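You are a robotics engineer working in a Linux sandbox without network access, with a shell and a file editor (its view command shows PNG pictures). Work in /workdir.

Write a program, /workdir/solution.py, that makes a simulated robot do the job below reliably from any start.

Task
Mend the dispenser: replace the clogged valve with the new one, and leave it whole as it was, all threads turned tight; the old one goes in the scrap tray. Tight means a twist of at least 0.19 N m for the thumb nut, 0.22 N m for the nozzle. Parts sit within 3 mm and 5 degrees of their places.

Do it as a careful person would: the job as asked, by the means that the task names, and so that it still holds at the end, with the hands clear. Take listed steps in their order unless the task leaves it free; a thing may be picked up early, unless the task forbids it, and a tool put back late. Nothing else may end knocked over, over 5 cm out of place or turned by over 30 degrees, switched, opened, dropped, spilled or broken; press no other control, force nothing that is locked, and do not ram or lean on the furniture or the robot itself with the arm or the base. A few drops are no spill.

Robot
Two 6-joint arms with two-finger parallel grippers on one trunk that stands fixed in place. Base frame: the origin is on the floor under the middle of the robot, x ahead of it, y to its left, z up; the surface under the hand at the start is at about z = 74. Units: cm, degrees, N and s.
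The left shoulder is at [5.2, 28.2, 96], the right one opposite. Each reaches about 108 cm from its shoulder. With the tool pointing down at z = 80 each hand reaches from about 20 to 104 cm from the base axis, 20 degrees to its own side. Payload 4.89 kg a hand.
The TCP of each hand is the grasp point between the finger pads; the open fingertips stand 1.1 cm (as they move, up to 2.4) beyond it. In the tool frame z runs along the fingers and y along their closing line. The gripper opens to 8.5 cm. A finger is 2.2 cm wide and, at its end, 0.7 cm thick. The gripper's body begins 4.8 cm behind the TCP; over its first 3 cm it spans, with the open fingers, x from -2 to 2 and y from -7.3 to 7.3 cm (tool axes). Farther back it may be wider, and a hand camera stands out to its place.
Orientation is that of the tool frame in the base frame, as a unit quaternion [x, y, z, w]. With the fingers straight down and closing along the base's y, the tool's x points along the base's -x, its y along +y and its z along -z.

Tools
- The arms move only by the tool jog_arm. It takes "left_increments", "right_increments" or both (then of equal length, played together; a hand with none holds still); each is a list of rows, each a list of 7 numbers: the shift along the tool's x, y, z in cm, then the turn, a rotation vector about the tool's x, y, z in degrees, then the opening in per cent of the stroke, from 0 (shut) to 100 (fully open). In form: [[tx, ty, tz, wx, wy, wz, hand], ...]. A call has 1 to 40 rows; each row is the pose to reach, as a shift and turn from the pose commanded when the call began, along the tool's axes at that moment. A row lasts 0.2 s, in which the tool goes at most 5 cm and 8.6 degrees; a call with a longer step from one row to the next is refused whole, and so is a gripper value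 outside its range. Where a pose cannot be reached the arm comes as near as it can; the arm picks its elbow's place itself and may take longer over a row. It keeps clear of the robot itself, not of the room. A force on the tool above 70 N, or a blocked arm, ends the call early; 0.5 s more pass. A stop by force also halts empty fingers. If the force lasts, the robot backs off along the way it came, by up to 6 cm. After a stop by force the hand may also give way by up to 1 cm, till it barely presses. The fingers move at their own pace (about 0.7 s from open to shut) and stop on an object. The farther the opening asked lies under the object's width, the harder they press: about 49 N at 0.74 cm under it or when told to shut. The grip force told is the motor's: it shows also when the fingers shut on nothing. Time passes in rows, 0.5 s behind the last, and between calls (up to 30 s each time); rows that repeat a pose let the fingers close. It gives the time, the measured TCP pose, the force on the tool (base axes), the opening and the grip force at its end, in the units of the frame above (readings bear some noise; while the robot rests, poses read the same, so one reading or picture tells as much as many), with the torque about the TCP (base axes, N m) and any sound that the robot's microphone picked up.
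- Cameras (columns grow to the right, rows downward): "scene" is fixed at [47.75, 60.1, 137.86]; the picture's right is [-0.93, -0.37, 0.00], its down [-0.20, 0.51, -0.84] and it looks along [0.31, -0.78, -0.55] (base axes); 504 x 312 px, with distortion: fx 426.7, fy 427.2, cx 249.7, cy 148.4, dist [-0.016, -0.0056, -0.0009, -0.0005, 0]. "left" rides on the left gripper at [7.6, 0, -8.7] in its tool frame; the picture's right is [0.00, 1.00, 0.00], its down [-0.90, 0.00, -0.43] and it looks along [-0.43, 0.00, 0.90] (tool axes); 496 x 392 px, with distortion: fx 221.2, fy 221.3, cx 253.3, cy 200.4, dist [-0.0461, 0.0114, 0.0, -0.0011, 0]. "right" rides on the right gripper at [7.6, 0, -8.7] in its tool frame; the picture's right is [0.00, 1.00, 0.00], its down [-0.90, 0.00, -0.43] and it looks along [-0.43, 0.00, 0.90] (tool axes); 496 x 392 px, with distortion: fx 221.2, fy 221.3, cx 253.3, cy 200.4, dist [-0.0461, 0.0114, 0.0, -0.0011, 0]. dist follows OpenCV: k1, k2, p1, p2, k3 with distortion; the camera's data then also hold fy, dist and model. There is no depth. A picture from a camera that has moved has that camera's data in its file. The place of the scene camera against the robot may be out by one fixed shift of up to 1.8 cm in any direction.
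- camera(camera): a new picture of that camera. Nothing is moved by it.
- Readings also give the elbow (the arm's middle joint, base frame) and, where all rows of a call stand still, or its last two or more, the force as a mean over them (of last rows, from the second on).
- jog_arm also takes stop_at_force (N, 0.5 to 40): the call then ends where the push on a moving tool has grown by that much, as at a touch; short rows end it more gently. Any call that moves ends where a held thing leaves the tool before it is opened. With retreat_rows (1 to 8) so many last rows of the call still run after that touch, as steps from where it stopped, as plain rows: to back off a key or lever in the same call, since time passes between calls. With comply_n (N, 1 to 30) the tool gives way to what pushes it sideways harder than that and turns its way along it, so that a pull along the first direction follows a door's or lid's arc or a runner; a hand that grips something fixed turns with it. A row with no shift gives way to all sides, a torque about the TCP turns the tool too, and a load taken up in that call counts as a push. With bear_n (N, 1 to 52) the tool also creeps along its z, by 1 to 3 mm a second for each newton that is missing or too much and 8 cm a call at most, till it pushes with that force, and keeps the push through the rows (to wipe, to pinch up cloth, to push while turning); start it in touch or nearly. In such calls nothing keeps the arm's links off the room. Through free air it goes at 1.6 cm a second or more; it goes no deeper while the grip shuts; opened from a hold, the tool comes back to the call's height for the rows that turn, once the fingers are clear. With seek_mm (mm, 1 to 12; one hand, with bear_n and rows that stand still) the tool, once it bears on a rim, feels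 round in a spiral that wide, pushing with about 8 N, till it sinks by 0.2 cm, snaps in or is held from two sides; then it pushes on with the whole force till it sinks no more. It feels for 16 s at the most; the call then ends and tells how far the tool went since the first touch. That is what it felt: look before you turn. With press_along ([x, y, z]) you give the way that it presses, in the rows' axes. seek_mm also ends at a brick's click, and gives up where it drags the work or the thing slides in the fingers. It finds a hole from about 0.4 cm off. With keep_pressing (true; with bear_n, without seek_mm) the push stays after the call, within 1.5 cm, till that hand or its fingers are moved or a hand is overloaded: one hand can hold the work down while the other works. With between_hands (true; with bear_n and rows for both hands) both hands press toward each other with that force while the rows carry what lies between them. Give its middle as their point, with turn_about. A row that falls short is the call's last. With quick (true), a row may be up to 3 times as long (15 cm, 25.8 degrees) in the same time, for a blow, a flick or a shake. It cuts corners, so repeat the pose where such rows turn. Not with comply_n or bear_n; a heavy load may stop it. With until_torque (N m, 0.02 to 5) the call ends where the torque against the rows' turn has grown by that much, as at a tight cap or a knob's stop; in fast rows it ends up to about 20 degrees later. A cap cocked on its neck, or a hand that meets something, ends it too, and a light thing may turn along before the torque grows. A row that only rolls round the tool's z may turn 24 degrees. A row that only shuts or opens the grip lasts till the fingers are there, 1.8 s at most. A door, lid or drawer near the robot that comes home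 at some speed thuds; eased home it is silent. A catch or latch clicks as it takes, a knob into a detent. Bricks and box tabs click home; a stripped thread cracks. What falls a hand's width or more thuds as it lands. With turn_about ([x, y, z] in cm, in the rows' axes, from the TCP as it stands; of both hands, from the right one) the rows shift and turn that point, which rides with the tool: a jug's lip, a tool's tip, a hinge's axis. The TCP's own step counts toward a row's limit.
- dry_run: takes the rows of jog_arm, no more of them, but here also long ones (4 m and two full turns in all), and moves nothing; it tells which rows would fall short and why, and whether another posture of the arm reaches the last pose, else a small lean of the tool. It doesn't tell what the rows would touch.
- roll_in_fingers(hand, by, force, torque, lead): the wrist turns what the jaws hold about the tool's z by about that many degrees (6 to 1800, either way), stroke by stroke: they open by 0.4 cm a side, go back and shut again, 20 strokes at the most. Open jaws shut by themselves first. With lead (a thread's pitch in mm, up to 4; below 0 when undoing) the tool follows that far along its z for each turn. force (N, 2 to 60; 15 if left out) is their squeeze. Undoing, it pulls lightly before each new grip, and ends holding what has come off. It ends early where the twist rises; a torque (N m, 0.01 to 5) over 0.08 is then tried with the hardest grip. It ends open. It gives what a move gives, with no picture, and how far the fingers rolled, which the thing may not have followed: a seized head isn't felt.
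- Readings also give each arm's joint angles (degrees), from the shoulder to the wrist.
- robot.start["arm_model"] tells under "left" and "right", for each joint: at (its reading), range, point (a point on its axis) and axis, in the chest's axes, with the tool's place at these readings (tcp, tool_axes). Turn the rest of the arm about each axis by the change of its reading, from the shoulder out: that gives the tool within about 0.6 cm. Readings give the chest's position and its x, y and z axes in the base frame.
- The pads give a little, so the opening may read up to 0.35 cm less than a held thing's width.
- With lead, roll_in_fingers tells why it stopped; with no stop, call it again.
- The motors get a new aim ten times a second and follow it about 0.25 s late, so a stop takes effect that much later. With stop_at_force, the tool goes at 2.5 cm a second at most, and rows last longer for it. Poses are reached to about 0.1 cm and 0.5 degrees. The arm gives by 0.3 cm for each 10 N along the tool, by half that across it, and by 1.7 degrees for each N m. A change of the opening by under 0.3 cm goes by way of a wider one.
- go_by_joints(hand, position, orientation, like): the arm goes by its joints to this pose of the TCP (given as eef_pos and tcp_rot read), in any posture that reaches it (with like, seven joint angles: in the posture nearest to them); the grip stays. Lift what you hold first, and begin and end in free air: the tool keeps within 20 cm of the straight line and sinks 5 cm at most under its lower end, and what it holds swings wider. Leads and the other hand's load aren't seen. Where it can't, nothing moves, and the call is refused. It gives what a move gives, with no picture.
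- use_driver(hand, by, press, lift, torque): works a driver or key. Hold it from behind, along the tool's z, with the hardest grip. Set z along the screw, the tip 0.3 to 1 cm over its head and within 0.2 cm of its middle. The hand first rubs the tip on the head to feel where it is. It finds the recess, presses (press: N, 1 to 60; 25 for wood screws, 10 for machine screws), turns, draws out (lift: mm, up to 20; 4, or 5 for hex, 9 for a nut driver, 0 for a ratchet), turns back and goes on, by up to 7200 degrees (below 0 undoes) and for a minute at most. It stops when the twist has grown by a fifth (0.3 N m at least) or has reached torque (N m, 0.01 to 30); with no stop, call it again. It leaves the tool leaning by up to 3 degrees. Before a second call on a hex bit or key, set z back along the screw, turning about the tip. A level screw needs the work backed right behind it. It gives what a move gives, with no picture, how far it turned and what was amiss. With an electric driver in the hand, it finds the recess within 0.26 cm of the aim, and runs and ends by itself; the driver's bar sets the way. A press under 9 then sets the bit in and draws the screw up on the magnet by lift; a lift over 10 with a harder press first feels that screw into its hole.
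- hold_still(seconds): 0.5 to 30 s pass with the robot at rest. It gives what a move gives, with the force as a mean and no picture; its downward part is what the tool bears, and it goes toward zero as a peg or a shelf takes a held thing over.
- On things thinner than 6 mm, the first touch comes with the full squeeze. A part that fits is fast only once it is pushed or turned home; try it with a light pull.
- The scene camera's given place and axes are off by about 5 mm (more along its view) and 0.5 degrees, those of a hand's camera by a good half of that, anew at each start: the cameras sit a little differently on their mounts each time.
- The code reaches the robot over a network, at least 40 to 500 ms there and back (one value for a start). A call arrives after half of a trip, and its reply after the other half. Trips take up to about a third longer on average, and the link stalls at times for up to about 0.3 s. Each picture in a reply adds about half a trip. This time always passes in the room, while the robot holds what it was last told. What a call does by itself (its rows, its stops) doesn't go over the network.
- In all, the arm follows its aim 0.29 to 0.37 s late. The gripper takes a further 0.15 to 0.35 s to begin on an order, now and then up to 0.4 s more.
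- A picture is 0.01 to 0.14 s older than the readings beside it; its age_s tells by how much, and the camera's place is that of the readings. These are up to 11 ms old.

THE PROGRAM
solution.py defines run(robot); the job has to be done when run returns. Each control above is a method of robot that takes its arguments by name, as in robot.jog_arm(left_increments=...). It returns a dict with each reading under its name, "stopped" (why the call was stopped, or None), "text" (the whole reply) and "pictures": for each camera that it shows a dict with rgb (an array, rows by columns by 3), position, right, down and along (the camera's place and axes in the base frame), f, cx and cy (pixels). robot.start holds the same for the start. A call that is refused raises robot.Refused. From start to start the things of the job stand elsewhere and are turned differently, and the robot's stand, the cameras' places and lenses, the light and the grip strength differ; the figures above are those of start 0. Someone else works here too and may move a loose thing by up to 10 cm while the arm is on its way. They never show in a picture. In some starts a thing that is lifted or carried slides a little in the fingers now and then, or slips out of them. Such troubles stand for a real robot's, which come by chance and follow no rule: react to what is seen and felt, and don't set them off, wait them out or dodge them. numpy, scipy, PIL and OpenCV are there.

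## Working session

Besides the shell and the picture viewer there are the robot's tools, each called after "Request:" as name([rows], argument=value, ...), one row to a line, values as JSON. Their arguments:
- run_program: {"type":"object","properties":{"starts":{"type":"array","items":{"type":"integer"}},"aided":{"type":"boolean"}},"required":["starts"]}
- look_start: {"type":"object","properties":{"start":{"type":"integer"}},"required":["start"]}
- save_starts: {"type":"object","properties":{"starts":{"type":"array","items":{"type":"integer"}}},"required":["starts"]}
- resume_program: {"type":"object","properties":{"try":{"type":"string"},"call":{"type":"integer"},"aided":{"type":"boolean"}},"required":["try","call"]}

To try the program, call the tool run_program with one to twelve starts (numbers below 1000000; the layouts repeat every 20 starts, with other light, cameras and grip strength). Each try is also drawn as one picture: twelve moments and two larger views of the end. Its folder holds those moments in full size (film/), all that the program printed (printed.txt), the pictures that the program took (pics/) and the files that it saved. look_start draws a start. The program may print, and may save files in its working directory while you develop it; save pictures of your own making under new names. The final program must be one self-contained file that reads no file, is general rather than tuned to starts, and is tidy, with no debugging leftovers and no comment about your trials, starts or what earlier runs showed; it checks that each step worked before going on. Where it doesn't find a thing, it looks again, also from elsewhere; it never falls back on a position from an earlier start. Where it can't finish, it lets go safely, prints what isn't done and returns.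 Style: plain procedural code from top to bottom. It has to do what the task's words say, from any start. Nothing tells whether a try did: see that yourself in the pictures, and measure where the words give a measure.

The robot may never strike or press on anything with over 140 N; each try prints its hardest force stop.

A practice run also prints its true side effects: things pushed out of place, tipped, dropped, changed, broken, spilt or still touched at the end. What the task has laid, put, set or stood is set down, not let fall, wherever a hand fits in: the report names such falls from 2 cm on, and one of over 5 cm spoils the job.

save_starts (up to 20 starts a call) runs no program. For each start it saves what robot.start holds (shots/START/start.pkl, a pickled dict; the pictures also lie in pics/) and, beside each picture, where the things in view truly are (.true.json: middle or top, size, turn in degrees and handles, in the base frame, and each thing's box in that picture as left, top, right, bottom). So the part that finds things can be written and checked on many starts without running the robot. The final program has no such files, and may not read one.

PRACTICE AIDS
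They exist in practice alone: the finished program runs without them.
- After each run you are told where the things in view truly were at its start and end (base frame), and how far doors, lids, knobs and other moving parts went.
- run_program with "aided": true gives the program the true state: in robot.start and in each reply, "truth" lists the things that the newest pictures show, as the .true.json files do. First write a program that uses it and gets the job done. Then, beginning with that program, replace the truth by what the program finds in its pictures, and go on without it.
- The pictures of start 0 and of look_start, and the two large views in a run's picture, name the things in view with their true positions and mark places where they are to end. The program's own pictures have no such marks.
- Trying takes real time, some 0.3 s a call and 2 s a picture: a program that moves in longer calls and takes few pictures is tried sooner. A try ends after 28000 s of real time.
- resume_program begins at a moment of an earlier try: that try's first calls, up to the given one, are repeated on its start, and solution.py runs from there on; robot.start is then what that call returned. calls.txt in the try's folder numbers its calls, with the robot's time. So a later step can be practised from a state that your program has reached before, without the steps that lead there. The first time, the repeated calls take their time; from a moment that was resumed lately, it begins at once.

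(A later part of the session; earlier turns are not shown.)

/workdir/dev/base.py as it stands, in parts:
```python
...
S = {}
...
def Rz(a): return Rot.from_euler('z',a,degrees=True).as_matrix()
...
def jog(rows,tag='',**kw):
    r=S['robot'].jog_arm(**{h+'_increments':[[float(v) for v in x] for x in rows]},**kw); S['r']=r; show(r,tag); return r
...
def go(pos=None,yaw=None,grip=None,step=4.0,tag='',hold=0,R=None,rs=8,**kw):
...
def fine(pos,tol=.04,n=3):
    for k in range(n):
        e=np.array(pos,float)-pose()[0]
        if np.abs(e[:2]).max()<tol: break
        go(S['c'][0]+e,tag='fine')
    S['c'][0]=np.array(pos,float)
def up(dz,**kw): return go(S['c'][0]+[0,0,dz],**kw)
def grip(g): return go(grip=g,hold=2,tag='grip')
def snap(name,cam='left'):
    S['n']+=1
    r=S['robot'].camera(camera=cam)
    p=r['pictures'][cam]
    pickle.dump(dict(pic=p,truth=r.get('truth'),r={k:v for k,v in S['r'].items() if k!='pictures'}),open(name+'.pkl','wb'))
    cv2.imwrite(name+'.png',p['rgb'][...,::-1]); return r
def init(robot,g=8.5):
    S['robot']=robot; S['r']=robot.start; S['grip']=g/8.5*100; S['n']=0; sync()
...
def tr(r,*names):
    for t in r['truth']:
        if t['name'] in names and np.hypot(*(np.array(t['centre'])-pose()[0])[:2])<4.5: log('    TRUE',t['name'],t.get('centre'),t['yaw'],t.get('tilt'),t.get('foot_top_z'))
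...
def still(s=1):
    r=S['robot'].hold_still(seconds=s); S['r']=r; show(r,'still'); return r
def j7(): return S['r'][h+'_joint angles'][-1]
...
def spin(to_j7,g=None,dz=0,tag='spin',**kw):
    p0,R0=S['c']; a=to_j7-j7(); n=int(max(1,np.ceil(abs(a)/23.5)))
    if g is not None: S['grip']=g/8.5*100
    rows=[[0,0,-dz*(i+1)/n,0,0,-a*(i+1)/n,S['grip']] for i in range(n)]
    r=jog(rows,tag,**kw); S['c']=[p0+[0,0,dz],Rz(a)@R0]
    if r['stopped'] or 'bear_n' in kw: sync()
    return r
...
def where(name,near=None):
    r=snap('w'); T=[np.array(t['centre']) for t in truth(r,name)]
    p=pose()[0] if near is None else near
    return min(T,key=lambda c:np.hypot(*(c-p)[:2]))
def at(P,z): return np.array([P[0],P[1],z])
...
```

```bash
cd /workdir; d=$(ls -d runs/* | tail -1); grep -E 'TRUE|ins|set|grip' $d/log.txt | cut -c1-140; cd $d; tail -1 calls.txt
```

```text
4 set 520.5 [57.66, -17.28, 79.2] [0.  0.  0.1] F [0.9, 0.4, 0.9] T [-0.01, 0.03, 0.02] gap 2.2 27.3 stopped in row 10 (left hand): the forc
5 grip 522.4 [57.66, -17.27, 79.2] [-0.   0.1  0.1] F [0.4, 0.3, -0.5] T [-0.02, 0.01, 0.02] gap 3.69 0.0  
    TRUE clogged valve [57.8, -17.3, 76.5] -180.0 0 [74.4, 78.6]
14 grip 538.1 [65.03, 20.57, 78.84] [90.   0.1  0.1] F [-0.5, -0.2, -0.1] T [-0.01, 0.0, 0.01] gap 2.2 27.3  
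    TRUE new valve [65.0, 20.6, 76.1] -40.0 0 [74.0, 78.2]
22 ins0.3 549.1 [58.3, 8.22, 84.44] [90.   0.1  0.1] F [-1.1, -0.6, 0.4] T [0.0, -0.01, 0.01] gap 2.2 27.5 stopped in row 5 (left hand): the
    TRUE new valve [58.3, 8.3, 81.7] -40.0 0 [79.6, 83.8]
25 ins0.2 553.6 [58.26, 8.28, 84.44] [90.   0.   0.2] F [-0.1, -0.2, 0.3] T [-0.03, -0.04, 0.04] gap 2.2 27.4 stopped in row 5 (left hand): 
    TRUE new valve [58.3, 8.3, 81.7] -40.0 0 [79.6, 83.8]
28 ins0.1 559.7 [58.05, 8.14, 82.25] [90.   0.1  0.1] F [-1.0, 0.5, 0.1] T [0.03, 0.0, 0.03] gap 2.2 28.1 stopped in row 14 (left hand): the
    TRUE new valve [58.0, 8.2, 79.5] -40.0 0 [77.4, 81.6]
29 grip 561.9 [58.05, 8.14, 82.25] [90.   0.1  0.1] F [0.1, 0.2, 0.0] T [0.03, 0.02, 0.02] gap 3.64 0.0  
    TRUE new valve [58.1, 8.2, 79.5] -40.0 0 [77.4, 81.6]
39 grip 576.9 [45.24, 25.07, 76.64] [89.8  0.1  0.1] F [-0.2, 0.3, 1.2] T [0.2, -0.06, 0.04] gap 4.41 36.2  
    TRUE clamp plate [45.2, 25.1, 74.4] -90.0 0 [74.0, 74.8]
47 ins(0, 0.3) 594.7 [58.04, 5.32, 83.03] [90.  -0.5 -0. ] F [0.0, -0.1, -0.5] T [0.0, -0.02, 0.04] gap 3.55 0.0  
50 ins(0, 0.2) 603.7 [58.05, 5.04, 83.1] [90.  -0.4  0.1] F [0.6, -0.9, -0.3] T [-0.01, -0.02, -0.02] gap 3.55 0.0  
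55 ins(0, 0.1) 615.3 [58.03, 5.11, 82.96] [90.  -0.5 -0. ] F [0.9, 0.0, -0.3] T [0.0, 0.01, -0.02] gap 3.55 0.0  
60 ins(0.2, 0) 626.6 [58.38, 5.09, 83.05] [90.  -0.4  0.1] F [-0.7, 1.9, 0.1] T [0.0, 0.03, 0.03] gap 3.55 0.1  
65 ins(0.1, 0) 637.9 [58.17, 5.02, 83.1] [90.  -0.5 -0. ] F [-0.1, 0.3, -0.2] T [0.0, 0.01, 0.01] gap 3.55 0.0  
70 ins(0, 0) 649.2 [58.02, 5.06, 83.03] [90.  -0.5 -0. ] F [-0.1, -0.5, 0.4] T [0.03, 0.0, 0.01] gap 3.55 0.1  
71 grip 651.4 [58.02, 5.06, 83.02] [90.  -0.5 -0. ] F [-0.4, -0.5, 1.1] T [0.0, 0.02, 0.01] gap 6.06 0.0  
79 grip 665.3 [45.12, 11.89, 76.53] [ 0.1 -0.6  0.1] F [0.3, -0.2, -0.8] T [0.02, 0.01, 0.0] gap 2.6 28.0  
    TRUE thumb nut [44.9, 11.9, 74.8] -87.0 0 [74.0, 75.5]
86 ins0.3 677.1 [58.2, 11.42, 85.51] [ 0.1 -0.5  0.1] F [-0.1, 0.3, -0.3] T [0.01, 0.03, 0.02] gap 2.6 27.7 stopped in row 11 (left hand): t
    TRUE thumb nut [58.0, 11.4, 83.7] -87.0 0 [83.0, 84.5]
89 ins0.2 682.5 [58.18, 11.41, 85.53] [ 0.1 -0.6  0.2] F [3.4, 0.6, 0.1] T [0.01, -0.06, 0.03] gap 2.6 27.4 stopped in row 11 (left hand): t
    TRUE thumb nut [58.0, 11.4, 83.7] -86.0 0 [83.0, 84.5]
94 ins0.1 690.3 [58.17, 11.42, 85.55] [ 0.1 -0.5  0.2] F [1.6, 0.8, 0.6] T [-0.02, 0.0, 0.0] gap 2.6 27.4 stopped in row 10 (left hand): the
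    TRUE thumb nut [58.0, 11.4, 83.7] -86.0 0 [83.0, 84.5]
96 ins0 693.8 [58.07, 11.42, 86.53] [ 0.1 -0.5  0.2] F [0.3, 0.6, -0.1] T [-0.02, -0.02, 0.04] gap 2.6 27.1 stopped in row 7 (left hand): th
    TRUE thumb nut [57.9, 11.4, 84.7] -86.0 0 [84.0, 85.5]
246 694.1 s camera
```

```bash
cd /workdir; d=$(ls -d runs/* | tail -1); sed -n '/^33 /,/^44 /p' $d/log.txt | cut -c1-220; sed -n '/^83 /,$p' $d/log.txt | cut -c1-220
```

```text
83 fine 671.7 [58.29, 11.47, 87.59] [ 0.1 -0.6  0.1] F [-0.3, 0.1, -0.4] T [0.0, -0.01, 0.02] gap 2.6 27.7  
84 fine 672.9 [58.29, 11.46, 87.57] [ 0.1 -0.6  0.1] F [0.2, 0.8, -0.5] T [0.01, -0.01, -0.04] gap 2.6 27.8  
85 fine 674.1 [58.24, 11.29, 87.57] [ 0.1 -0.6  0.1] F [-0.4, -0.5, -0.9] T [0.01, -0.03, 0.02] gap 2.6 28.1  
86 ins0.3 677.1 [58.2, 11.42, 85.51] [ 0.1 -0.5  0.1] F [-0.1, 0.3, -0.3] T [0.01, 0.03, 0.02] gap 2.6 27.7 stopped in row 11 (left hand): the force on the tool changed by as muc 
    TRUE thumb nut [58.0, 11.4, 83.7] -87.0 0 [83.0, 84.5]
87  678.3 [58.26, 11.44, 87.51] [ 0.1 -0.5  0.1] F [1.6, 0.4, -1.2] T [0.02, -0.01, 0.0] gap 2.6 27.7  
88 fine 679.5 [58.2, 11.41, 87.59] [ 0.1 -0.5  0.1] F [-1.0, 0.0, -0.6] T [0.0, 0.03, -0.01] gap 2.6 27.4  
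89 ins0.2 682.5 [58.18, 11.41, 85.53] [ 0.1 -0.6  0.2] F [3.4, 0.6, 0.1] T [0.01, -0.06, 0.03] gap 2.6 27.4 stopped in row 11 (left hand): the force on the tool changed by as muc 
    TRUE thumb nut [58.0, 11.4, 83.7] -86.0 0 [83.0, 84.5]
90  683.8 [58.02, 11.34, 87.72] [ 0.1 -0.5  0.2] F [0.9, -0.4, -1.2] T [-0.01, 0.04, -0.01] gap 2.6 27.7  
91 fine 685.0 [58.12, 11.35, 87.58] [ 0.1 -0.5  0.2] F [-0.7, 0.3, 0.2] T [-0.02, 0.02, 0.01] gap 2.6 27.1  
92 fine 686.2 [58.06, 11.45, 87.57] [ 0.1 -0.5  0.2] F [0.8, 0.2, -0.9] T [0.01, -0.02, -0.01] gap 2.6 27.9  
93 fine 687.3 [58.12, 11.35, 87.55] [ 0.1 -0.5  0.2] F [-0.8, 0.4, -0.6] T [0.02, -0.01, 0.02] gap 2.6 27.8  
94 ins0.1 690.3 [58.17, 11.42, 85.55] [ 0.1 -0.5  0.2] F [1.6, 0.8, 0.6] T [-0.02, 0.0, 0.0] gap 2.6 27.4 stopped in row 10 (left hand): the force on the tool changed by as muc 
    TRUE thumb nut [58.0, 11.4, 83.7] -86.0 0 [83.0, 84.5]
95  691.5 [57.96, 11.43, 87.66] [ 0.1 -0.5  0.2] F [0.1, -0.3, -0.8] T [0.01, 0.03, -0.02] gap 2.6 27.2  
96 ins0 693.8 [58.07, 11.42, 86.53] [ 0.1 -0.5  0.2] F [0.3, 0.6, -0.1] T [-0.02, -0.02, 0.04] gap 2.6 27.1 stopped in row 7 (left hand): the force on the tool changed by as much 
    TRUE thumb nut [57.9, 11.4, 84.7] -86.0 0 [84.0, 85.5]
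```

```bash
cd /workdir; d=$(ls -d runs/* | tail -1); grep -A8 '^36 ' $d/log.txt | cut -c1-220; grep -B3 -A3 '^39 ' $d/log.txt | cut -c1-200
```

```text
36 fine 571.4 [45.13, 25.03, 80.47] [90.   0.1  0.1] F [0.6, 0.3, 0.2] T [-0.02, 0.0, -0.03] gap 6.4 0.1  
37 fine 572.6 [45.22, 25.1, 80.48] [90.   0.1  0.1] F [-0.1, 0.1, 0.5] T [-0.02, 0.02, -0.04] gap 6.4 0.0  
38  574.0 [45.27, 25.07, 76.65] [90.   0.1  0.1] F [-0.5, 0.8, -0.6] T [-0.02, 0.03, 0.0] gap 6.4 0.1  
39 grip 576.9 [45.24, 25.07, 76.64] [89.8  0.1  0.1] F [-0.2, 0.3, 1.2] T [0.2, -0.06, 0.04] gap 4.41 36.2  
    TRUE clamp plate [45.2, 25.1, 74.4] -90.0 0 [74.0, 74.8]
40  578.9 [45.31, 25.21, 90.96] [90.  -0.2  0.1] F [0.0, 0.2, -1.4] T [0.02, 0.02, 0.0] gap 3.55 0.0 stopped in row 5 (left hand): the held thing left the tool; the comman 
41  582.0 [58.04, 5.18, 92.75] [90.  -0.5 -0. ] F [0.5, 0.4, -0.7] T [-0.01, 0.02, -0.02] gap 3.55 0.1  
43  584.7 [58.02, 5.38, 89.47] [90.  -0.5 -0. ] F [0.0, -0.3, -0.7] T [0.01, 0.01, 0.0] gap 3.55 0.1  
44 fine 585.9 [58.06, 5.31, 89.66] [90.  -0.4  0.1] F [0.4, -0.1, 1.2] T [0.0, 0.01, -0.01] gap 3.55 0.0  
36 fine 571.4 [45.13, 25.03, 80.47] [90.   0.1  0.1] F [0.6, 0.3, 0.2] T [-0.02, 0.0, -0.03] gap 6.4 0.1  
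37 fine 572.6 [45.22, 25.1, 80.48] [90.   0.1  0.1] F [-0.1, 0.1, 0.5] T [-0.02, 0.02, -0.04] gap 6.4 0.0  
38  574.0 [45.27, 25.07, 76.65] [90.   0.1  0.1] F [-0.5, 0.8, -0.6] T [-0.02, 0.03, 0.0] gap 6.4 0.1  
39 grip 576.9 [45.24, 25.07, 76.64] [89.8  0.1  0.1] F [-0.2, 0.3, 1.2] T [0.2, -0.06, 0.04] gap 4.41 36.2  
    TRUE clamp plate [45.2, 25.1, 74.4] -90.0 0 [74.0, 74.8]
40  578.9 [45.31, 25.21, 90.96] [90.  -0.2  0.1] F [0.0, 0.2, -1.4] T [0.02, 0.02, 0.0] gap 3.55 0.0 stopped in row 5 (left hand): the held thing left the tool; the comman 
41  582.0 [58.04, 5.18, 92.75] [90.  -0.5 -0. ] F [0.5, 0.4, -0.7] T [-0.01, 0.02, -0.02] gap 3.55 0.1  
```

```bash
cd /workdir; cat >> dev/base.py <<'EOF'
def pick(name,P,z,w,yaw=0):
    go(at(P,93)); go(at(P,84),yaw,grip=w+2); P=where(name); go(at(P,z+2),hold=1); go(at(P,z),step=1,hold=1); r=grip(w-.8); tr(r,name); r=up(2,step=.5); tr(r,name); r=go(at(P,93),step=2,hold=1); tr(r,name)
def stroke(w,lead,name,a1=-165,rs=23.5,press=.1,sq=.6,**kw):
    o=(w+1.0)/8.5*100; c=(w-sq)/8.5*100
    a=165-j7(); n=int(max(1,np.ceil(abs(a)/23.5)))
    rows=[[0,0,0,0,0,0,o]]+[[0,0,0,0,0,-a*(i+1)/n,o] for i in range(n)]+[[0,0,0,0,0,-a,o]]*2+[[0,0,0,0,0,-a,c]]*2
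    r=jog(rows,'back'); S['grip']=c; S['c']=[S['c'][0],Rz(a)@S['c'][1]]
    b=165-a1; m=int(np.ceil(b/rs)); dz=lead*b/360
    rows=[[0,0,dz*(i+1)/m,0,0,b*(i+1)/m,c] for i in range(m)]
    j0=j7()
    r=jog(rows,'stroke',**kw); b=j0-j7(); S['c']=[S['c'][0]-[0,0,lead*b/360],Rz(-b)@S['c'][1]]; tr(r,name); return r
EOF
cat > dev/e9.py <<'EOF'
def run(robot):
    init(robot,6.4)
    D=np.array([58,5,0.])
    go(yaw=90)
    pick('clamp plate',[45.1,25.1],76.3,4.4,90)
    go(at(D,93)); snap('p7')
    for off in [(0,.35),(0,.2),(0,.1),(.25,0),(.15,0),(0,0)]:
        o=np.array([*off,0])
        go(at(D,89.6)+o); fine(at(D,89.6)+o); r=go(at(D,83)+o,step=.25,stop_at_force=5,tag='ins%s'%(off,)); tr(r,'clamp plate')
    grip(6); r=go(at(D,93)); tr(r,'clamp plate')
    pick('thumb nut',[45,12],76.6,2.6,0)
    N=D+[0,6.4,0]
    go(at(N,93)); spin(165)
    go(at(N,87.6)); fine(at(N,87.6)); r=go(at(N,84),step=.25,stop_at_force=5,tag='ins'); tr(r,'thumb nut')
    up(-.1); r=spin(-165,dz=-.1,tag='first'); tr(r,'thumb nut'); r=up(.35,hold=3,tag='pull'); tr(r,'thumb nut'); up(-.25)
    for k in range(8):
        r=stroke(2.6,.1,'thumb nut',until_torque=.1)
        if r['stopped']: break
EOF
cat dev/base.py dev/e9.py > solution.py
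```

```text
(no output)
```

Request:
resume_program(try="runs/009_start15", call=184, aided=true)

```text
start 15: the program ran to its end; ended at 727 s after 65 calls; force stops 0; side effects: dh nut1 is still touched; picture: runs/010_start15/film.png
truly, at the start (base frame, cm): new valve middle [65.1, 20.6, 76.1], turned -40.0 degrees; clamp plate middle [58.0, 5.0, 82.0], turned -90.0 degrees; thumb nut middle [58.0, 11.4, 83.1], turned -90.0 degrees; thumb nut middle [58.0, -1.4, 83.1], turned -90.0 degrees; nozzle middle [58.0, 5.0, 85.3], turned -90.0 degrees; scrap top [57.8, -17.3, 74.4], turned -90.0 degrees; yellow plug middle [61.0, -38.1, 74.9], turned 0.0 degrees; red plug middle [54.5, -38.1, 74.9], turned 0.0 degrees; scrap tray middle [57.8, -17.3, 75.4], turned -90.0 degrees; brown plug middle [48.0, -38.1, 74.9], turned 0.0 degrees; green plug middle [41.5, -38.1, 74.9], turned 0.0 degrees; leaflet middle [84.0, -5.4, 87.3], turned -81.0 degrees
truly, at the end (base frame, cm): water valve middle [58.0, 1.8, 79.5], turned -90.0 degrees; new valve middle [58.0, 8.2, 79.5], turned -40.0 degrees; clamp plate middle [57.9, 5.1, 82.0], turned -90.0 degrees; diffuser middle [44.9, -2.1, 74.9], turned -91.0 degrees; thumb nut middle [45.0, 5.0, 74.7], turned 160.0 degrees; thumb nut middle [58.0, 11.4, 83.1], turned 51.0 degrees; nozzle middle [45.0, -8.8, 76.9], turned -81.0 degrees; clogged valve middle [57.8, -17.3, 76.5], turned -180.0 degrees; scrap top [57.8, -17.3, 74.4], turned -90.0 degrees; leaflet middle [84.0, -5.4, 87.3], turned -81.0 degrees; scrap tray middle [57.8, -17.3, 75.4], turned -90.0 degrees; yellow plug middle [61.0, -38.1, 74.9], turned 0.0 degrees; red plug middle [54.5, -38.1, 74.9], turned 0.0 degrees; brown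 plug middle [48.0, -38.1, 74.9], turned 0.0 degrees; green plug middle [41.5, -38.1, 74.9], turned 0.0 degrees
```

```bash
cd /workdir; d=$(ls -d runs/* | tail -1); grep -E 'TRUE|ins|set|grip|first|pull|stroke|left the' $d/log.txt | cut -c1-170; cd $d; tail -1 calls.txt
```

```text
7 grip 580.5 [45.32, 25.11, 76.3] [90.1  0.1  0.2] F [-0.5, -0.1, 0.1] T [-0.08, 0.06, -0.06] gap 4.41 36.4  
    TRUE clamp plate [45.3, 25.1, 74.4] -90.0 0 [74.0, 74.8]
    TRUE clamp plate [45.3, 25.2, 76.5] -90.0 0 [76.1, 76.9]
    TRUE clamp plate [45.3, 25.0, 91.3] -90.0 0 [90.9, 91.7]
14 ins(0, 0.35) 592.4 [58.01, 5.31, 88.69] [90.1  0.1  0.1] F [0.5, 0.1, 0.5] T [0.0, 0.02, 0.03] gap 4.41 36.5 stopped in row 7 (left hand): the force on the tool change
    TRUE clamp plate [58.0, 5.3, 86.8] -90.0 0 [86.4, 87.2]
17 ins(0, 0.2) 597.8 [57.97, 5.12, 87.46] [90.1  0.1 -0.1] F [-0.5, -1.4, -1.1] T [-0.04, -0.01, 0.01] gap 4.41 35.9 stopped in row 11 (left hand): the force on the tool 
    TRUE clamp plate [58.0, 5.1, 85.6] -90.0 0 [85.1, 86.0]
21 ins(0, 0.1) 607.4 [58.02, 5.08, 83.89] [90.2  0.2  0.2] F [-0.8, 0.0, -0.4] T [-0.22, -0.03, -0.02] gap 4.41 36.7 stopped in row 26 (left hand): the force on the tool 
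    TRUE clamp plate [58.0, 5.1, 82.0] -90.0 0 [81.6, 82.4]
26 ins(0.25, 0) 614.7 [58.39, 5.09, 88.66] [90.2  0.2  0.3] F [0.5, -0.1, 0.6] T [-0.02, 0.01, 0.0] gap 4.41 36.7 stopped in row 7 (left hand): the force on the tool chan
    TRUE clamp plate [58.4, 5.1, 86.8] -90.0 0 [86.4, 87.2]
28 ins(0.15, 0) 618.1 [58.28, 5.05, 88.66] [90.2  0.2  0.3] F [0.4, -0.4, 1.2] T [0.0, 0.05, 0.03] gap 4.41 36.4 stopped in row 7 (left hand): the force on the tool chang
    TRUE clamp plate [58.2, 5.1, 86.8] -90.0 0 [86.4, 87.2]
33 ins(0, 0) 628.9 [57.96, 5.06, 83.9] [90.2  0.2  0.3] F [-0.3, 0.3, 0.7] T [0.01, 0.0, -0.02] gap 4.41 36.3 stopped in row 26 (left hand): the force on the tool changed
    TRUE clamp plate [57.9, 5.0, 82.0] -90.0 0 [81.6, 82.4]
34 grip 630.8 [57.95, 5.06, 83.89] [90.2  0.2  0.3] F [-0.9, -0.8, -0.1] T [0.03, 0.03, -0.01] gap 6.06 0.0  
    TRUE clamp plate [57.9, 5.1, 82.0] -90.0 0 [81.6, 82.4]
41 grip 643.5 [44.76, 11.99, 76.72] [0.1 0.  0.2] F [-1.1, 0.6, 0.1] T [0.0, -0.03, 0.01] gap 2.61 33.2  
    TRUE thumb nut [44.9, 12.0, 74.8] -87.0 0 [74.0, 75.5]
    TRUE thumb nut [45.0, 12.0, 76.5] -87.0 0 [75.8, 77.3]
    TRUE thumb nut [45.0, 12.0, 91.1] -87.0 0 [90.3, 91.8]
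49 ins 659.0 [58.1, 11.34, 85.73] [147.1  -0.1  -0. ] F [-0.3, -0.7, 0.7] T [-0.07, -0.03, -0.02] gap 2.61 32.8 stopped in row 10 (left hand): the force on the tool chang
    TRUE thumb nut [58.0, 11.4, 83.7] 60.0 0 [83.0, 84.5]
51 first 664.2 [58.1, 11.4, 85.62] [177.5  -0.1   0.2] F [2.3, -0.8, 2.1] T [0.02, -0.11, 0.03] gap 2.61 32.8  
    TRUE thumb nut [58.0, 11.4, 83.7] 91.0 0 [82.9, 84.4]
52 pull 666.0 [58.1, 11.4, 85.62] [177.1  -0.    0.3] F [4.6, -0.2, -7.1] T [0.0, -0.1, 0.03] gap 2.61 33.2  
    TRUE thumb nut [58.0, 11.4, 83.7] 91.0 0 [82.9, 84.4]
55 stroke 677.5 [58.01, 11.42, 85.58] [177.3  -0.    0.2] F [-0.1, 0.8, 1.6] T [0.09, 0.02, 0.05] gap 2.61 23.4  
    TRUE thumb nut [58.0, 11.4, 83.6] 122.0 0 [82.8, 84.3]
57 stroke 687.7 [58.0, 11.41, 85.51] [177.4   0.2   0.1] F [0.4, 1.3, 0.9] T [-0.03, -0.01, 0.05] gap 2.61 22.6  
    TRUE thumb nut [58.0, 11.4, 83.5] 153.0 0 [82.7, 84.2]
59 stroke 698.0 [58.01, 11.42, 85.39] [177.3   0.1   0. ] F [-0.8, 0.1, 0.1] T [0.02, 0.01, -0.01] gap 2.56 22.8  
    TRUE thumb nut [58.0, 11.4, 83.4] -177.0 0 [82.6, 84.1]
61 stroke 708.0 [57.97, 11.42, 85.33] [177.4   0.1   0.2] F [-1.0, 0.9, 2.8] T [0.02, 0.04, 0.02] gap 2.53 20.8  
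    TRUE thumb nut [58.0, 11.4, 83.3] -140.0 0 [82.5, 84.0]
63 stroke 718.0 [58.01, 11.42, 85.16] [177.1   0.1   0.2] F [-1.7, -1.3, -0.1] T [-0.02, 0.04, 0.02] gap 2.53 22.1  
    TRUE thumb nut [58.0, 11.4, 83.2] -109.0 0 [82.4, 83.9]
65 stroke 727.3 [58.03, 11.39, 85.13] [-57.7  -0.1   0.1] F [0.7, -0.5, 0.1] T [0.0, -0.05, -0.06] gap 2.53 24.0 stopped in row 11 (left hand): the torque grew by the amo
    TRUE thumb nut [58.0, 11.4, 83.1] 47.0 0 [82.4, 83.9]
249 727.3 s jog_arm
```

```bash
cd /workdir; cat > dev/e10.py <<'EOF'
def run(robot):
    init(robot,0)
    still(1); grip(0); still(1)
    def turn(a):
        c=S['grip']
        r=jog([[0,0,0,0,0,a,c]]*5,'t%+d'%a); tr(r,'thumb nut')
    for k in range(10): turn(3)
    for k in range(12): turn(6)
    for k in range(3): turn(-6)
EOF
cat dev/base.py dev/e10.py > solution.py
```

```text
(no output)
```

Request:
resume_program(try="runs/010_start15", call=249, aided=true)

```text
start 15: the program ran to its end; ended at 787 s after 28 calls; force stops 0; side effects: dh nut1 is still touched; picture: runs/011_start15/film.png
truly, at the start (base frame, cm): new valve middle [65.1, 20.6, 76.1], turned -40.0 degrees; clamp plate middle [58.0, 5.0, 82.0], turned -90.0 degrees; thumb nut middle [58.0, 11.4, 83.1], turned -90.0 degrees; thumb nut middle [58.0, -1.4, 83.1], turned -90.0 degrees; nozzle middle [58.0, 5.0, 85.3], turned -90.0 degrees; scrap top [57.8, -17.3, 74.4], turned -90.0 degrees; yellow plug middle [61.0, -38.1, 74.9], turned 0.0 degrees; red plug middle [54.5, -38.1, 74.9], turned 0.0 degrees; scrap tray middle [57.8, -17.3, 75.4], turned -90.0 degrees; brown plug middle [48.0, -38.1, 74.9], turned 0.0 degrees; green plug middle [41.5, -38.1, 74.9], turned 0.0 degrees; leaflet middle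 [84.0, -5.4, 87.3], turned -81.0 degrees
truly, at the end (base frame, cm): clamp plate middle [57.9, 5.0, 82.0], turned -90.0 degrees; diffuser middle [44.9, -2.1, 74.9], turned -91.0 degrees; thumb nut middle [45.0, 5.0, 74.7], turned 160.0 degrees; thumb nut middle [58.0, 11.4, 83.1], turned 27.0 degrees; nozzle middle [45.0, -8.8, 76.9], turned -81.0 degrees; clogged valve middle [57.8, -17.3, 76.5], turned -180.0 degrees; scrap top [57.8, -17.3, 74.4], turned -90.0 degrees; leaflet middle [84.0, -5.4, 87.3], turned -81.0 degrees; scrap tray middle [57.8, -17.3, 75.4], turned -90.0 degrees; yellow plug middle [61.0, -38.1, 74.9], turned 0.0 degrees; red plug middle [54.5, -38.1, 74.9], turned 0.0 degrees; brown plug middle [48.0, -38.1, 74.9], turned 0.0 degrees; green plug middle [41.5, -38.1, 74.9], turned 0.0 degrees
```

```bash
cd /workdir; d=$(ls -d runs/* | tail -1); cat $d/log.txt | tr -d '\n' | sed -E 's/([0-9]+ (t[+-]|still|grip))/\n\1/g; s/TRUE thumb nut//g; s/ +/ /g' | cut -c1-190
```

```text
1 still 729.0 [58.04, 11.38, 85.14] [-54.3 0. 0.2] F [0.5, -1.2, -0.3] T [0.06, -0.05, -0.06] gap 2.52 22.2 
2 grip 730.9 [58.03, 11.38, 85.15] [-54.3 -0.1 0.1] F [1.7, -3.6, -0.5] T [-0.17, -0.03, 0.0] gap 2.52 44.4 
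3 still 732.7 [58.03, 11.38, 85.15] [-54.4 -0.1 0.1] F [3.0, -2.6, 0.3] T [-0.01, -0.05, 0.03] gap 2.52 44.1 
4 t+3 735.6 [58.03, 11.39, 85.15] [-57. 0.1 0.2] F [0.0, -0.3, 0.2] T [0.11, -0.09, 0.06] gap 2.52 44.6 [58.0, 11.4, 83.1] 48.0 0 [82.4, 83.9]
5 t+3 737.6 [58.02, 11.4, 85.15] [-60. 0.1 0.1] F [1.4, -2.6, 0.5] T [0.08, -0.09, 0.14] gap 2.52 44.0 [58.0, 11.4, 83.1] 45.0 0 [82.4, 83.9]
6 t+3 739.6 [58.01, 11.41, 85.15] [-62.9 0.1 -0.1] F [1.9, -2.6, 0.1] T [0.07, -0.04, 0.08] gap 2.52 44.1 [58.0, 11.4, 83.1] 43.0 0 [82.4, 83.9]
7 t+3 741.7 [58.02, 11.4, 85.15] [-65.8 0.2 0.4] F [1.1, 0.3, 0.3] T [-0.12, 0.13, 0.21] gap 2.52 44.0 [58.0, 11.4, 83.1] 40.0 0 [82.4, 83.9]
8 t+3 743.7 [58.01, 11.42, 85.16] [-68.8 0.2 0.3] F [-1.5, -0.6, -0.6] T [-0.09, 0.09, 0.24] gap 2.52 44.4 [58.0, 11.4, 83.1] 38.0 0 [82.4, 83.9]
9 t+3 745.7 [58.01, 11.42, 85.16] [-71.6 0.2 0.3] F [-0.7, -0.6, -0.1] T [0.09, 0.09, 0.32] gap 2.52 44.7 [58.0, 11.4, 83.1] 36.0 0 [82.4, 83.9]
10 t+3 747.7 [58.01, 11.42, 85.16] [-74.6 0.2 0.3] F [-3.1, -1.0, -0.9] T [0.08, 0.08, 0.27] gap 2.52 45.4 [58.0, 11.4, 83.1] 34.0 0 [82.4, 83.9]
11 t+3 749.7 [58.01, 11.42, 85.16] [-77.5 0.3 0.4] F [-0.9, 0.5, 0.1] T [-0.03, -0.18, 0.33] gap 2.57 45.2 [58.0, 11.4, 83.1] 32.0 0 [82.4, 83.9]
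12 t+3 752.6 [58.0, 11.43, 85.19] [-80.8 0.3 0.4] F [-2.7, 1.3, 0.3] T [0.01, -0.02, 0.18] gap 2.57 45.5 [58.0, 11.4, 83.1] 30.0 0 [82.4, 83.9]
13 t+3 754.6 [58.0, 11.43, 85.2] [-83.7 0.1 0.4] F [0.6, -0.9, -2.3] T [-0.04, 0.06, 0.32] gap 2.57 46.2 [58.0, 11.4, 83.1] 30.0 0 [82.4, 83.9]
14 t+6 756.6 [58.0, 11.43, 85.23] [-89.8 0.1 0.4] F [-1.9, 0.3, -0.8] T [0.08, 0.05, 0.2] gap 2.6 46.1 [58.0, 11.4, 83.1] 29.0 0 [82.4, 83.9]
15 t+6 759.5 [58.0, 11.43, 85.24] [-95.8 0.1 0.4] F [0.7, -0.6, -0.1] T [-0.07, -0.03, 0.14] gap 2.6 45.9 [58.0, 11.4, 83.1] 29.0 0 [82.4, 83.9]
16 t+6 762.5 [58.0, 11.43, 85.24] [-102.1 0. 0.4] F [-1.3, -1.3, 3.4] T [0.04, 0.14, -0.03] gap 2.59 44.9 [58.0, 11.4, 83.1] 29.0 0 [82.4, 83.9]
17 t+6 764.4 [58.0, 11.43, 85.23] [-107.5 0. 0.4] F [0.6, 0.3, 3.2] T [0.06, 0.11, 0.25] gap 2.5 44.4 [58.0, 11.4, 83.1] 29.0 0 [82.4, 83.9]
18 t+6 766.4 [58.01, 11.44, 85.21] [-113.5 -0. 0.4] F [-1.1, 0.2, 3.4] T [0.04, 0.19, 0.32] gap 2.57 45.7 [58.0, 11.4, 83.1] 29.0 0 [82.4, 83.9]
19 t+6 768.4 [58.02, 11.45, 85.19] [-119.9 0. 0.3] F [4.6, 0.2, 0.3] T [0.08, -0.16, 0.19] gap 2.58 45.7 [58.0, 11.4, 83.1] 28.0 0 [82.4, 83.9]
20 t+6 770.4 [57.97, 11.38, 85.18] [-125.9 0. 0.3] F [1.4, -0.2, 2.6] T [-0.07, -0.17, 0.19] gap 2.58 45.6 [58.0, 11.4, 83.1] 28.0 0 [82.4, 83.9]
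21 t+6 772.5 [57.99, 11.42, 85.16] [-131.8 -0.3 0.1] F [2.5, -1.0, 2.9] T [0.02, 0.08, 0.01] gap 2.57 45.4 [58.0, 11.4, 83.1] 28.0 0 [82.4, 83.9]
22 t+6 774.4 [58.01, 11.44, 85.16] [-137.4 0. -0. ] F [5.3, -2.6, -0.2] T [-0.07, -0.27, 0.18] gap 2.53 44.3 [58.0, 11.4, 83.1] 28.0 0 [82.4, 83.9]
23 t+6 776.4 [58.02, 11.44, 85.15] [-143.4 -0.1 0.1] F [1.9, -0.7, 1.6] T [-0.26, -0.11, 0.32] gap 2.58 45.7 [58.0, 11.4, 83.1] 27.0 0 [82.4, 83.9]
24 t+6 778.4 [58.05, 11.44, 85.15] [-149.6 -0. 0.4] F [3.3, -3.1, 1.4] T [0.05, 0.02, 0.24] gap 2.6 46.1 [58.0, 11.4, 83.1] 27.0 0 [82.4, 83.9]
25 t+6 780.4 [57.95, 11.4, 85.15] [-155.8 -0.2 0.2] F [3.2, -2.9, -0.3] T [-0.18, -0.2, 0.13] gap 2.6 46.2 [58.0, 11.4, 83.1] 27.0 0 [82.4, 83.9]
26 t-6 782.5 [57.98, 11.41, 85.14] [-150.3 -0.1 0.1] F [-1.9, -2.9, -1.4] T [-0.19, -0.06, -0.1] gap 2.6 46.0 [58.0, 11.4, 83.1] 27.0 0 [82.4, 83.9]
27 t-6 784.5 [58.01, 11.43, 85.14] [-144. -0.1 0.1] F [-1.0, 0.2, 1.2] T [-0.07, 0.1, 0.08] gap 2.55 45.2 [58.0, 11.4, 83.1] 27.0 0 [82.4, 83.9]
28 t-6 786.5 [58.0, 11.42, 85.14] [-138.5 -0.1 0. ] F [-2.5, 0.2, 1.4] T [-0.03, 0.05, -0.17] gap 2.5 44.1 [58.0, 11.4, 83.1] 27.0 0 [82.4, 83.9]
```

```bash
cd /workdir; cat > dev/a1.py <<'EOF'
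import pickle
from types import SimpleNamespace
import cv2
import numpy as np
from scipy.spatial.transform import Rotation
np.set_printoptions(suppress=True)
DOWN = np.diag([-1.0, 1.0, -1.0])
arm = SimpleNamespace(n=0, held=None, pics=[], last={})
def log(*a):
    with open('log.txt','a') as f: print(*a,file=f)
PARTS = {
 'nozzle': dict(w=4.0,h=5.8,hold=2.6,seat=8.4,top=12.4,lead=.15,tight=.36),
 'diffuser': dict(w=2.8,h=1.9,hold=2.6,seat=8.4,top=12.4),
 'thumb nut': dict(w=2.6,h=1.5,hold=2.7,seat=8.4,top=10.3,lead=.1,tight=.30),
 'clamp plate': dict(w=4.4,h=.8,hold=2.3,seat=7.6,top=12.4),
 'clogged valve': dict(w=2.2,h=4.2,hold=4.85,seat=3.4,top=5.6),
 'new valve': dict(w=2.2,h=4.2,hold=4.85,seat=3.4,top=5.6)}
T=74.0; HIGH=93.0
class Lost(Exception): pass
def turned(yaw, lean=0.0):
    return Rotation.from_euler('ZY', [yaw, lean], degrees=True).as_matrix() @ DOWN
def tcp(): return np.array(arm.now['left_eef_pos'],float)
def axes(): return Rotation.from_quat(arm.now['left_tcp_rot']).as_matrix()
def at(p,z): return np.array([p[0],p[1],z],float)
def note(r,tag):
    arm.n+=1; arm.now=r
    extra=[l for l in r['text'].split('\n') if not l.startswith(('left_','right_','t:','chest','left joints','right joints','stopped'))]
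    s=''
    if arm.held:
        c=[t for t in r['truth'] if t['name']==arm.held]
        if c:
            t=min(c,key=lambda t:np.linalg.norm(np.array(t['centre'])-tcp()))
            s='INHAND %s %s tilt %s yaw %.0f'%(arm.held,(axes().T@(np.array(t['centre'])-tcp())).round(2),t['tilt'],(t['yaw']-arm.yaw+180)%360-180)
    log(arm.n,tag,r['t'],tcp(),'y%.0f'%arm.yaw,'e',(tcp()-arm.pos).round(2),'F',r['left_wrist_force'],'Tz',r['left_ft_torque'][2],'g',r['left_finger_gap'],r['left_finger_force'],(r['stopped'] or '')[:75],extra or '',s)
    for t in r['truth']:
        if t['name'] in ('new valve','scrap tray','leaflet'):
            c=np.array(t['centre'])
            if t['name'] in arm.last and arm.held!=t['name'] and np.linalg.norm(c-arm.last[t['name']])>.8: log('   MOVED',t['name'],arm.last[t['name']],c,t['yaw'],t['tilt'])
            arm.last[t['name']]=c
def play(path,tag='',**options):
    rows=[]; prev=np.zeros(3)
    for pos,yaw,lean,gap in path:
        w=Rotation.from_matrix(arm.rot.T@turned(yaw,lean)).as_rotvec(degrees=True)
        a=np.linalg.norm(w)
        if a>1e-6:
            w=min((w*(1+k*360/a) for k in (-1,0,1)),key=lambda v:np.linalg.norm(v-prev))
        prev=w
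        rows.append([*map(float,arm.rot.T@(pos-arm.pos)),*map(float,w),float(np.clip(gap/8.5*100,0,100))])
    p0=arm.pos
    r=arm.robot.jog_arm(left_increments=rows,**options)
    arm.pos,arm.yaw,arm.lean,arm.gap=path[-1]; arm.pos=np.array(arm.pos,float); arm.rot=turned(arm.yaw,arm.lean)
    arm.now=r
    if r['stopped'] or 'bear_n' in options:
        d=arm.pos-p0
        if np.linalg.norm(d)>.3 and 'bear_n' not in options: arm.pos=p0+d*np.dot(tcp()-p0,d)/np.dot(d,d)
        elif 'bear_n' in options: arm.pos=tcp()
        else: arm.pos[2]=tcp()[2]
        y=np.degrees(np.arctan2(-axes()[0,1],axes()[1,1])); j=r['left_joint angles']
        y+=360*round((j[6]-j[0]-y)/360)
        if abs(y-arm.yaw)>1: arm.yaw=y; arm.rot=turned(arm.yaw,arm.lean)
    note(r,tag)
    if arm.held and ('left the tool' in (r['stopped'] or '') or r['left_finger_gap']<PARTS[arm.held]['w']-.5): raise Lost
    return r
def move(pos=None,yaw=None,lean=None,gap=None,speed=3.0,rest=0,tag='move',free=True,**options):
    pos=arm.pos.copy() if pos is None else np.array(pos,float)
    yaw=arm.yaw if yaw is None else yaw; lean=arm.lean if lean is None else lean; gap=arm.gap if gap is None else gap
    d=pos-arm.pos; pure=abs(lean)<.1 and abs(arm.lean)<.1
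    n=max(np.linalg.norm(d)/speed,np.hypot(yaw-arm.yaw,lean-arm.lean)/(22 if pure else 7.5))
    if options: s=np.linspace(0,1,int(np.ceil(max(n,1)))+1)[1:]
    else:
        w=np.r_[.35,.7,np.ones(int(max(0,np.ceil(n-2.2)))),.7,.35,.1]; s=np.cumsum(w)/w.sum()
    path=[(arm.pos+d*k,arm.yaw+(yaw-arm.yaw)*k,arm.lean+(lean-arm.lean)*k,gap) for k in s]
    r=play(path+path[-1:]*rest,tag,**options)
    if free and not r['stopped'] and np.linalg.norm(r['left_wrist_force'])<3:
        arm.pos=arm.pos+.3*(tcp()-arm.pos)
        w=Rotation.from_matrix(axes()@arm.rot.T).as_rotvec()
        arm.rot=Rotation.from_rotvec(w*(1 if np.linalg.norm(w)>.012 else .4)).as_matrix()@arm.rot
    return r
def fingers(gap,tag='fingers'): return play([(arm.pos,arm.yaw,arm.lean,gap)]*3,tag)
def press(pos,force=4,tag='press'): return move(pos,speed=.3,stop_at_force=force,tag=tag)['stopped'] is not None
def look(tag):
    r=arm.robot.camera(camera='left'); arm.n+=1
    p=r['pictures']['left']
    pickle.dump(dict(pic=p,truth=r['truth'],tcp=tcp(),axes=axes(),gap=arm.now['left_finger_gap'],held=arm.held,tag=tag),open('s%03d_%s.pkl'%(arm.n,tag.replace(' ','')),'wb'))
    arm.truth=r['truth']; return p
def true(name,near,loose=False):
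    c=[t for t in arm.truth if t['name']==name and not (loose and t['centre'][2]>80)]
    return min(c,key=lambda t:np.hypot(*(np.array(t['centre'])[:2]-near[:2])))
def j1(): return arm.now['left_joint angles'][0]
def stroke(name,way,z,squeeze,**options):
    P=PARTS[name]; o=P['w']+1; c=max(0,P['w']-squeeze)
    a,b=-166*way-j1(),166*way-j1()
    p=at(arm.pos,z); n=int(max(1,np.ceil(abs(a-arm.yaw)/23)))
    path=[(arm.pos,arm.yaw,0,o)]*2+[(arm.pos+(p-arm.pos)*k,arm.yaw+(a-arm.yaw)*k,0,o) for k in np.linspace(0,1,n+1)[1:]]+[(p,a,0,o)]*2+[(p,a,0,c)]*2
    play(path,'regrip')
    return play([(p+[0,0,way*k*P['lead']*332/360],a+(b-a)*k,0,c) for k in np.linspace(0,1,16)[1:]],'stroke',**options)
def is_free():
    p=arm.pos.copy(); z=tcp()[2]
    r=play([(p+[0,0,.15],arm.yaw,0,arm.gap)]+[(p+[0,0,.3],arm.yaw,0,arm.gap)]*4,'pull')
    return r['left_wrist_force'][2]>-3 and tcp()[2]-z>.15
def unscrew(name,xy):
    P=PARTS[name]; z=T+P['seat']+P['hold']
    move(at(xy,HIGH),gap=8.5); look('on '+name); move(at(xy,z+3.5),yaw=-166-j1(),gap=P['w']+1.4); press(at(xy,z))
    for k in range(12):
        stroke(name,1,z+min(k*P['lead']*.92,.55),9 if k==0 else .8)
        if is_free(): return
def lift(name):
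    P=PARTS[name]; arm.held=name; fingers(0)
    move(at(arm.pos,max(arm.pos[2]+1.5,T+P['top']+P['hold']+.5 if arm.pos[2]>81 else 0)),speed=.8,tag='lift',free=False); move(at(arm.pos,HIGH),tag='lift'); look('held '+name)
def set_down(name,xy,yaw=0,floor=0,lean=0):
    P=PARTS[name]; move(at(xy,HIGH),yaw=yaw); look('carry '+name); move(at(xy,T+floor+P['hold']+1.5),lean=lean); press(at(xy,T+floor+P['hold']-1),3)
    arm.held=None; fingers(P['w']+1.6); move(at(xy,HIGH),lean=0); fingers(8.5); look('laid '+name); log('   LAID',true(name,xy))
    arm.spot[name]=arm.spot.get(name,[])+[np.array(xy)]
def fetch(name,xy):
    P=PARTS[name]
    for k in range(4):
        move(at(xy,HIGH),yaw=0,gap=8.5); look('find '+name); t=true(name,xy,True)
        if np.hypot(*(np.array(t['centre'])[:2]-xy[:2]))>.6: log('   MOVED',name,xy,t)
        xy=np.array(t['centre'][:2]); yaw=0
        if t['tilt']>5: log('   TOPPLED',t); raise SystemExit
        if name=='clamp plate': yaw=(t['yaw']+180)%180-180+0.0; yaw=yaw if yaw>-170 else yaw+180
        move(at(xy,T+P['hold']+5),yaw=yaw,gap=P['w']+2); look('near '+name); move(at(xy,T+P['hold']+1.5))
        if press(at(xy,T+P['hold'])): log('   BUMP'); move(at(xy,HIGH)); continue
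        r=fingers(0)
        if abs(r['left_finger_gap']-P['w'])<.35: lift(name); return
        log('   MISSED'); fingers(P['w']+2); move(at(xy,HIGH))
def insert(name,xy,yaw,stop):
    P=PARTS[name]; z0=T+P['top']+P['hold']; z1=T+P['seat']+P['hold']+stop
    move(at(xy,HIGH),yaw=yaw); look('over '+name); move(at(xy,z0+1.2)); look('above '+name)
    for k in range(4):
        press(at(xy,z1-1),5,'insert')
        if tcp()[2]<z1+.45: return
        log('   BLOCKED',name,tcp()[2]-z1)
        play([(arm.pos,arm.yaw,0,arm.gap)]*2,'seek',bear_n=6,seek_mm=4); xy=tcp()[:2]
        if tcp()[2]<z1+.45: return
    log('   FAILED insert')
def leave(name):
    arm.held=None; fingers(PARTS[name]['w']+1.2); move(at(arm.pos,HIGH),speed=2); fingers(8.5); look('fitted '+name); log('   FITTED',true(name,arm.pos))
def screw(name,xy):
    P=PARTS[name]; insert(name,xy,166-j1(),.6 if name=='thumb nut' else .35)
    p=at(xy,arm.pos[2]-.1); a=arm.yaw
    play([(p-[0,0,k*P['lead']*.92],a-332*k,0,0) for k in np.linspace(0,1,16)[1:]],'first',until_torque=.15)
    if is_free(): log('   NOT ENGAGED')
    arm.held=None
    z=T+P['seat']+P['hold']
    for k in range(9):
        r=stroke(name,-1,z+.15,.6,until_torque=.1)
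        log('      ',true_now(name))
        if r['stopped']: break
    if name=='thumb nut' and xy[1]>arm.D[1]:
        r=arm.robot.roll_in_fingers(hand='left',by=90,torque=P['tight'],lead=P['lead']*10,force=25); note(r,'roll'); arm.pos=tcp(); arm.rot=axes(); j=r['left_joint angles']; arm.yaw=j[6]-j[0]; arm.gap=P['w']+1
        log('      ',true_now(name))
    else:
        if arm.yaw+j1()<-90:
            fingers(P['w']+1); move(yaw=0,free=False)
        fingers(0)
        for k in range(3):
            p=arm.pos; a=arm.yaw
            play([(p,a-1.5*k,0,0) for k in range(1,21)],'tighten',until_torque=P['tight']); log('      ',true_now(name))
            r=arm.robot.hold_still(seconds=.6); note(r,'still')
            if r['left_ft_torque'][2]>P['tight']*.8: break
    leave(name)
def true_now(name):
    arm.truth=arm.now['truth']; t=true(name,arm.pos); return t['centre'],t['yaw'],t['tilt']
def run(robot):
    arm.robot=robot; arm.now=robot.start; arm.pos=tcp(); arm.rot=axes(); arm.yaw=arm.lean=0.; arm.gap=8.5; arm.spot={}; arm.truth=robot.start['truth']
    d=DOWN.T@(np.array([42,-58,115])-robot.start['right_eef_pos'])
    note(robot.jog_arm(right_increments=[[*map(float,d*k),0,0,0,100] for k in np.linspace(0,1,14)[1:]]),'right')
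    move([60,8,112]); look('survey')
    D=arm.D=np.array(true('nozzle',arm.pos)['centre'][:2]); V=np.array(true('new valve',arm.pos)['centre'][:2])
    move(at(D,98)); look('disp'); move(yaw=-180); look('disp'); move(yaw=-90); look('disp'); move(yaw=0)
    spots=[D+[-14,y] for y in (-14,-7,0,7,14,21,-21)]; spots=[s for s in spots if np.linalg.norm(s-V)>8.5]
    L,R=D+[0,6.4],D+[0,-6.4]
    def guarded(name,f):
        try: f()
        except Lost:
            log('   LOST',name); arm.held=None; arm.robot.hold_still(seconds=2); arm.n+=1; move(at(arm.pos,HIGH+5),gap=8.5); look('lost '+name); move(at(D+[-3,0],110),yaw=0,lean=0); look('lost '+name); log('   LIES',[t for t in arm.truth if t['name']==name]); raise SystemExit
    def off(name,xy,spot,yaw=0):
        P=PARTS[name]
        if 'lead' in P: unscrew(name,xy)
        else:
            move(at(xy,HIGH),yaw=yaw,gap=8.5); look('on '+name); move(at(xy,T+P['top']+P['hold']+1),gap=P['w']+1.4); press(at(xy,T+P['seat']+P['hold'])); fingers(0)
        lift(name)
        if spot is not None: set_down(name,spot,yaw)
    try:
        guarded('nozzle',lambda:off('nozzle',D,spots[0]))
        guarded('diffuser',lambda:off('diffuser',D,spots[1]))
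        guarded('thumb nut',lambda:off('thumb nut',L,spots[2]))
        guarded('thumb nut',lambda:off('thumb nut',R,spots[3]))
        pp=D+[-13,-25]
        tray=np.array(true('scrap tray',D)['centre'][:2])
        if np.linalg.norm(tray-pp)<14: pp=D+[-18,-25]
        guarded('clamp plate',lambda:off('clamp plate',D,pp,-90))
        move(at(D+[-3,0],110),yaw=0); look('survey')
        def scrap():
            off('clogged valve',D+[0,3.2],None,-90)
            tray=np.array(true('scrap tray',D)['centre'][:2])
            for k in range(2):
                v=tray-[6,42]; rho=np.linalg.norm(v); yaw=np.degrees(np.arctan2(v[1],v[0])); lean=-np.degrees(np.arcsin(np.clip((rho-88)/24,0,.7)))
                move(yaw=yaw); move(at(tray,HIGH),lean=lean); look('tray'); tray=np.array(true('scrap tray',D)['centre'][:2])
            xy=tray-v/rho*3*np.sin(np.radians(-lean))
            move(at(xy,T+6.7)); press(at(xy,T+3),3); arm.held=None; fingers(4); move(at(xy,HIGH)); fingers(8.5); look('scrapped'); log('   SCRAP',true('clogged valve',xy),tray); move(at(D,HIGH),lean=0)
        guarded('clogged valve',scrap)
        def on(name,src,xy,yaw):
            fetch(name,src)
            if 'lead' in PARTS[name]: screw(name,xy)
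            else: insert(name,xy,yaw,0); leave(name)
        guarded('new valve',lambda:on('new valve',V,D+[0,3.2],-90))
        guarded('clamp plate',lambda:on('clamp plate',pp,D,-90))
        guarded('thumb nut',lambda:on('thumb nut',spots[3],L,0))
        guarded('thumb nut',lambda:on('thumb nut',spots[2],R,0))
        guarded('diffuser',lambda:on('diffuser',spots[1],D,0))
        guarded('nozzle',lambda:on('nozzle',spots[0],D,0))
        move(at(D+[-3,0],110),yaw=0); look('survey')
        print('done')
    except SystemExit: print('gave up')
EOF
cp dev/a1.py solution.py
```

```text
(no output)
```

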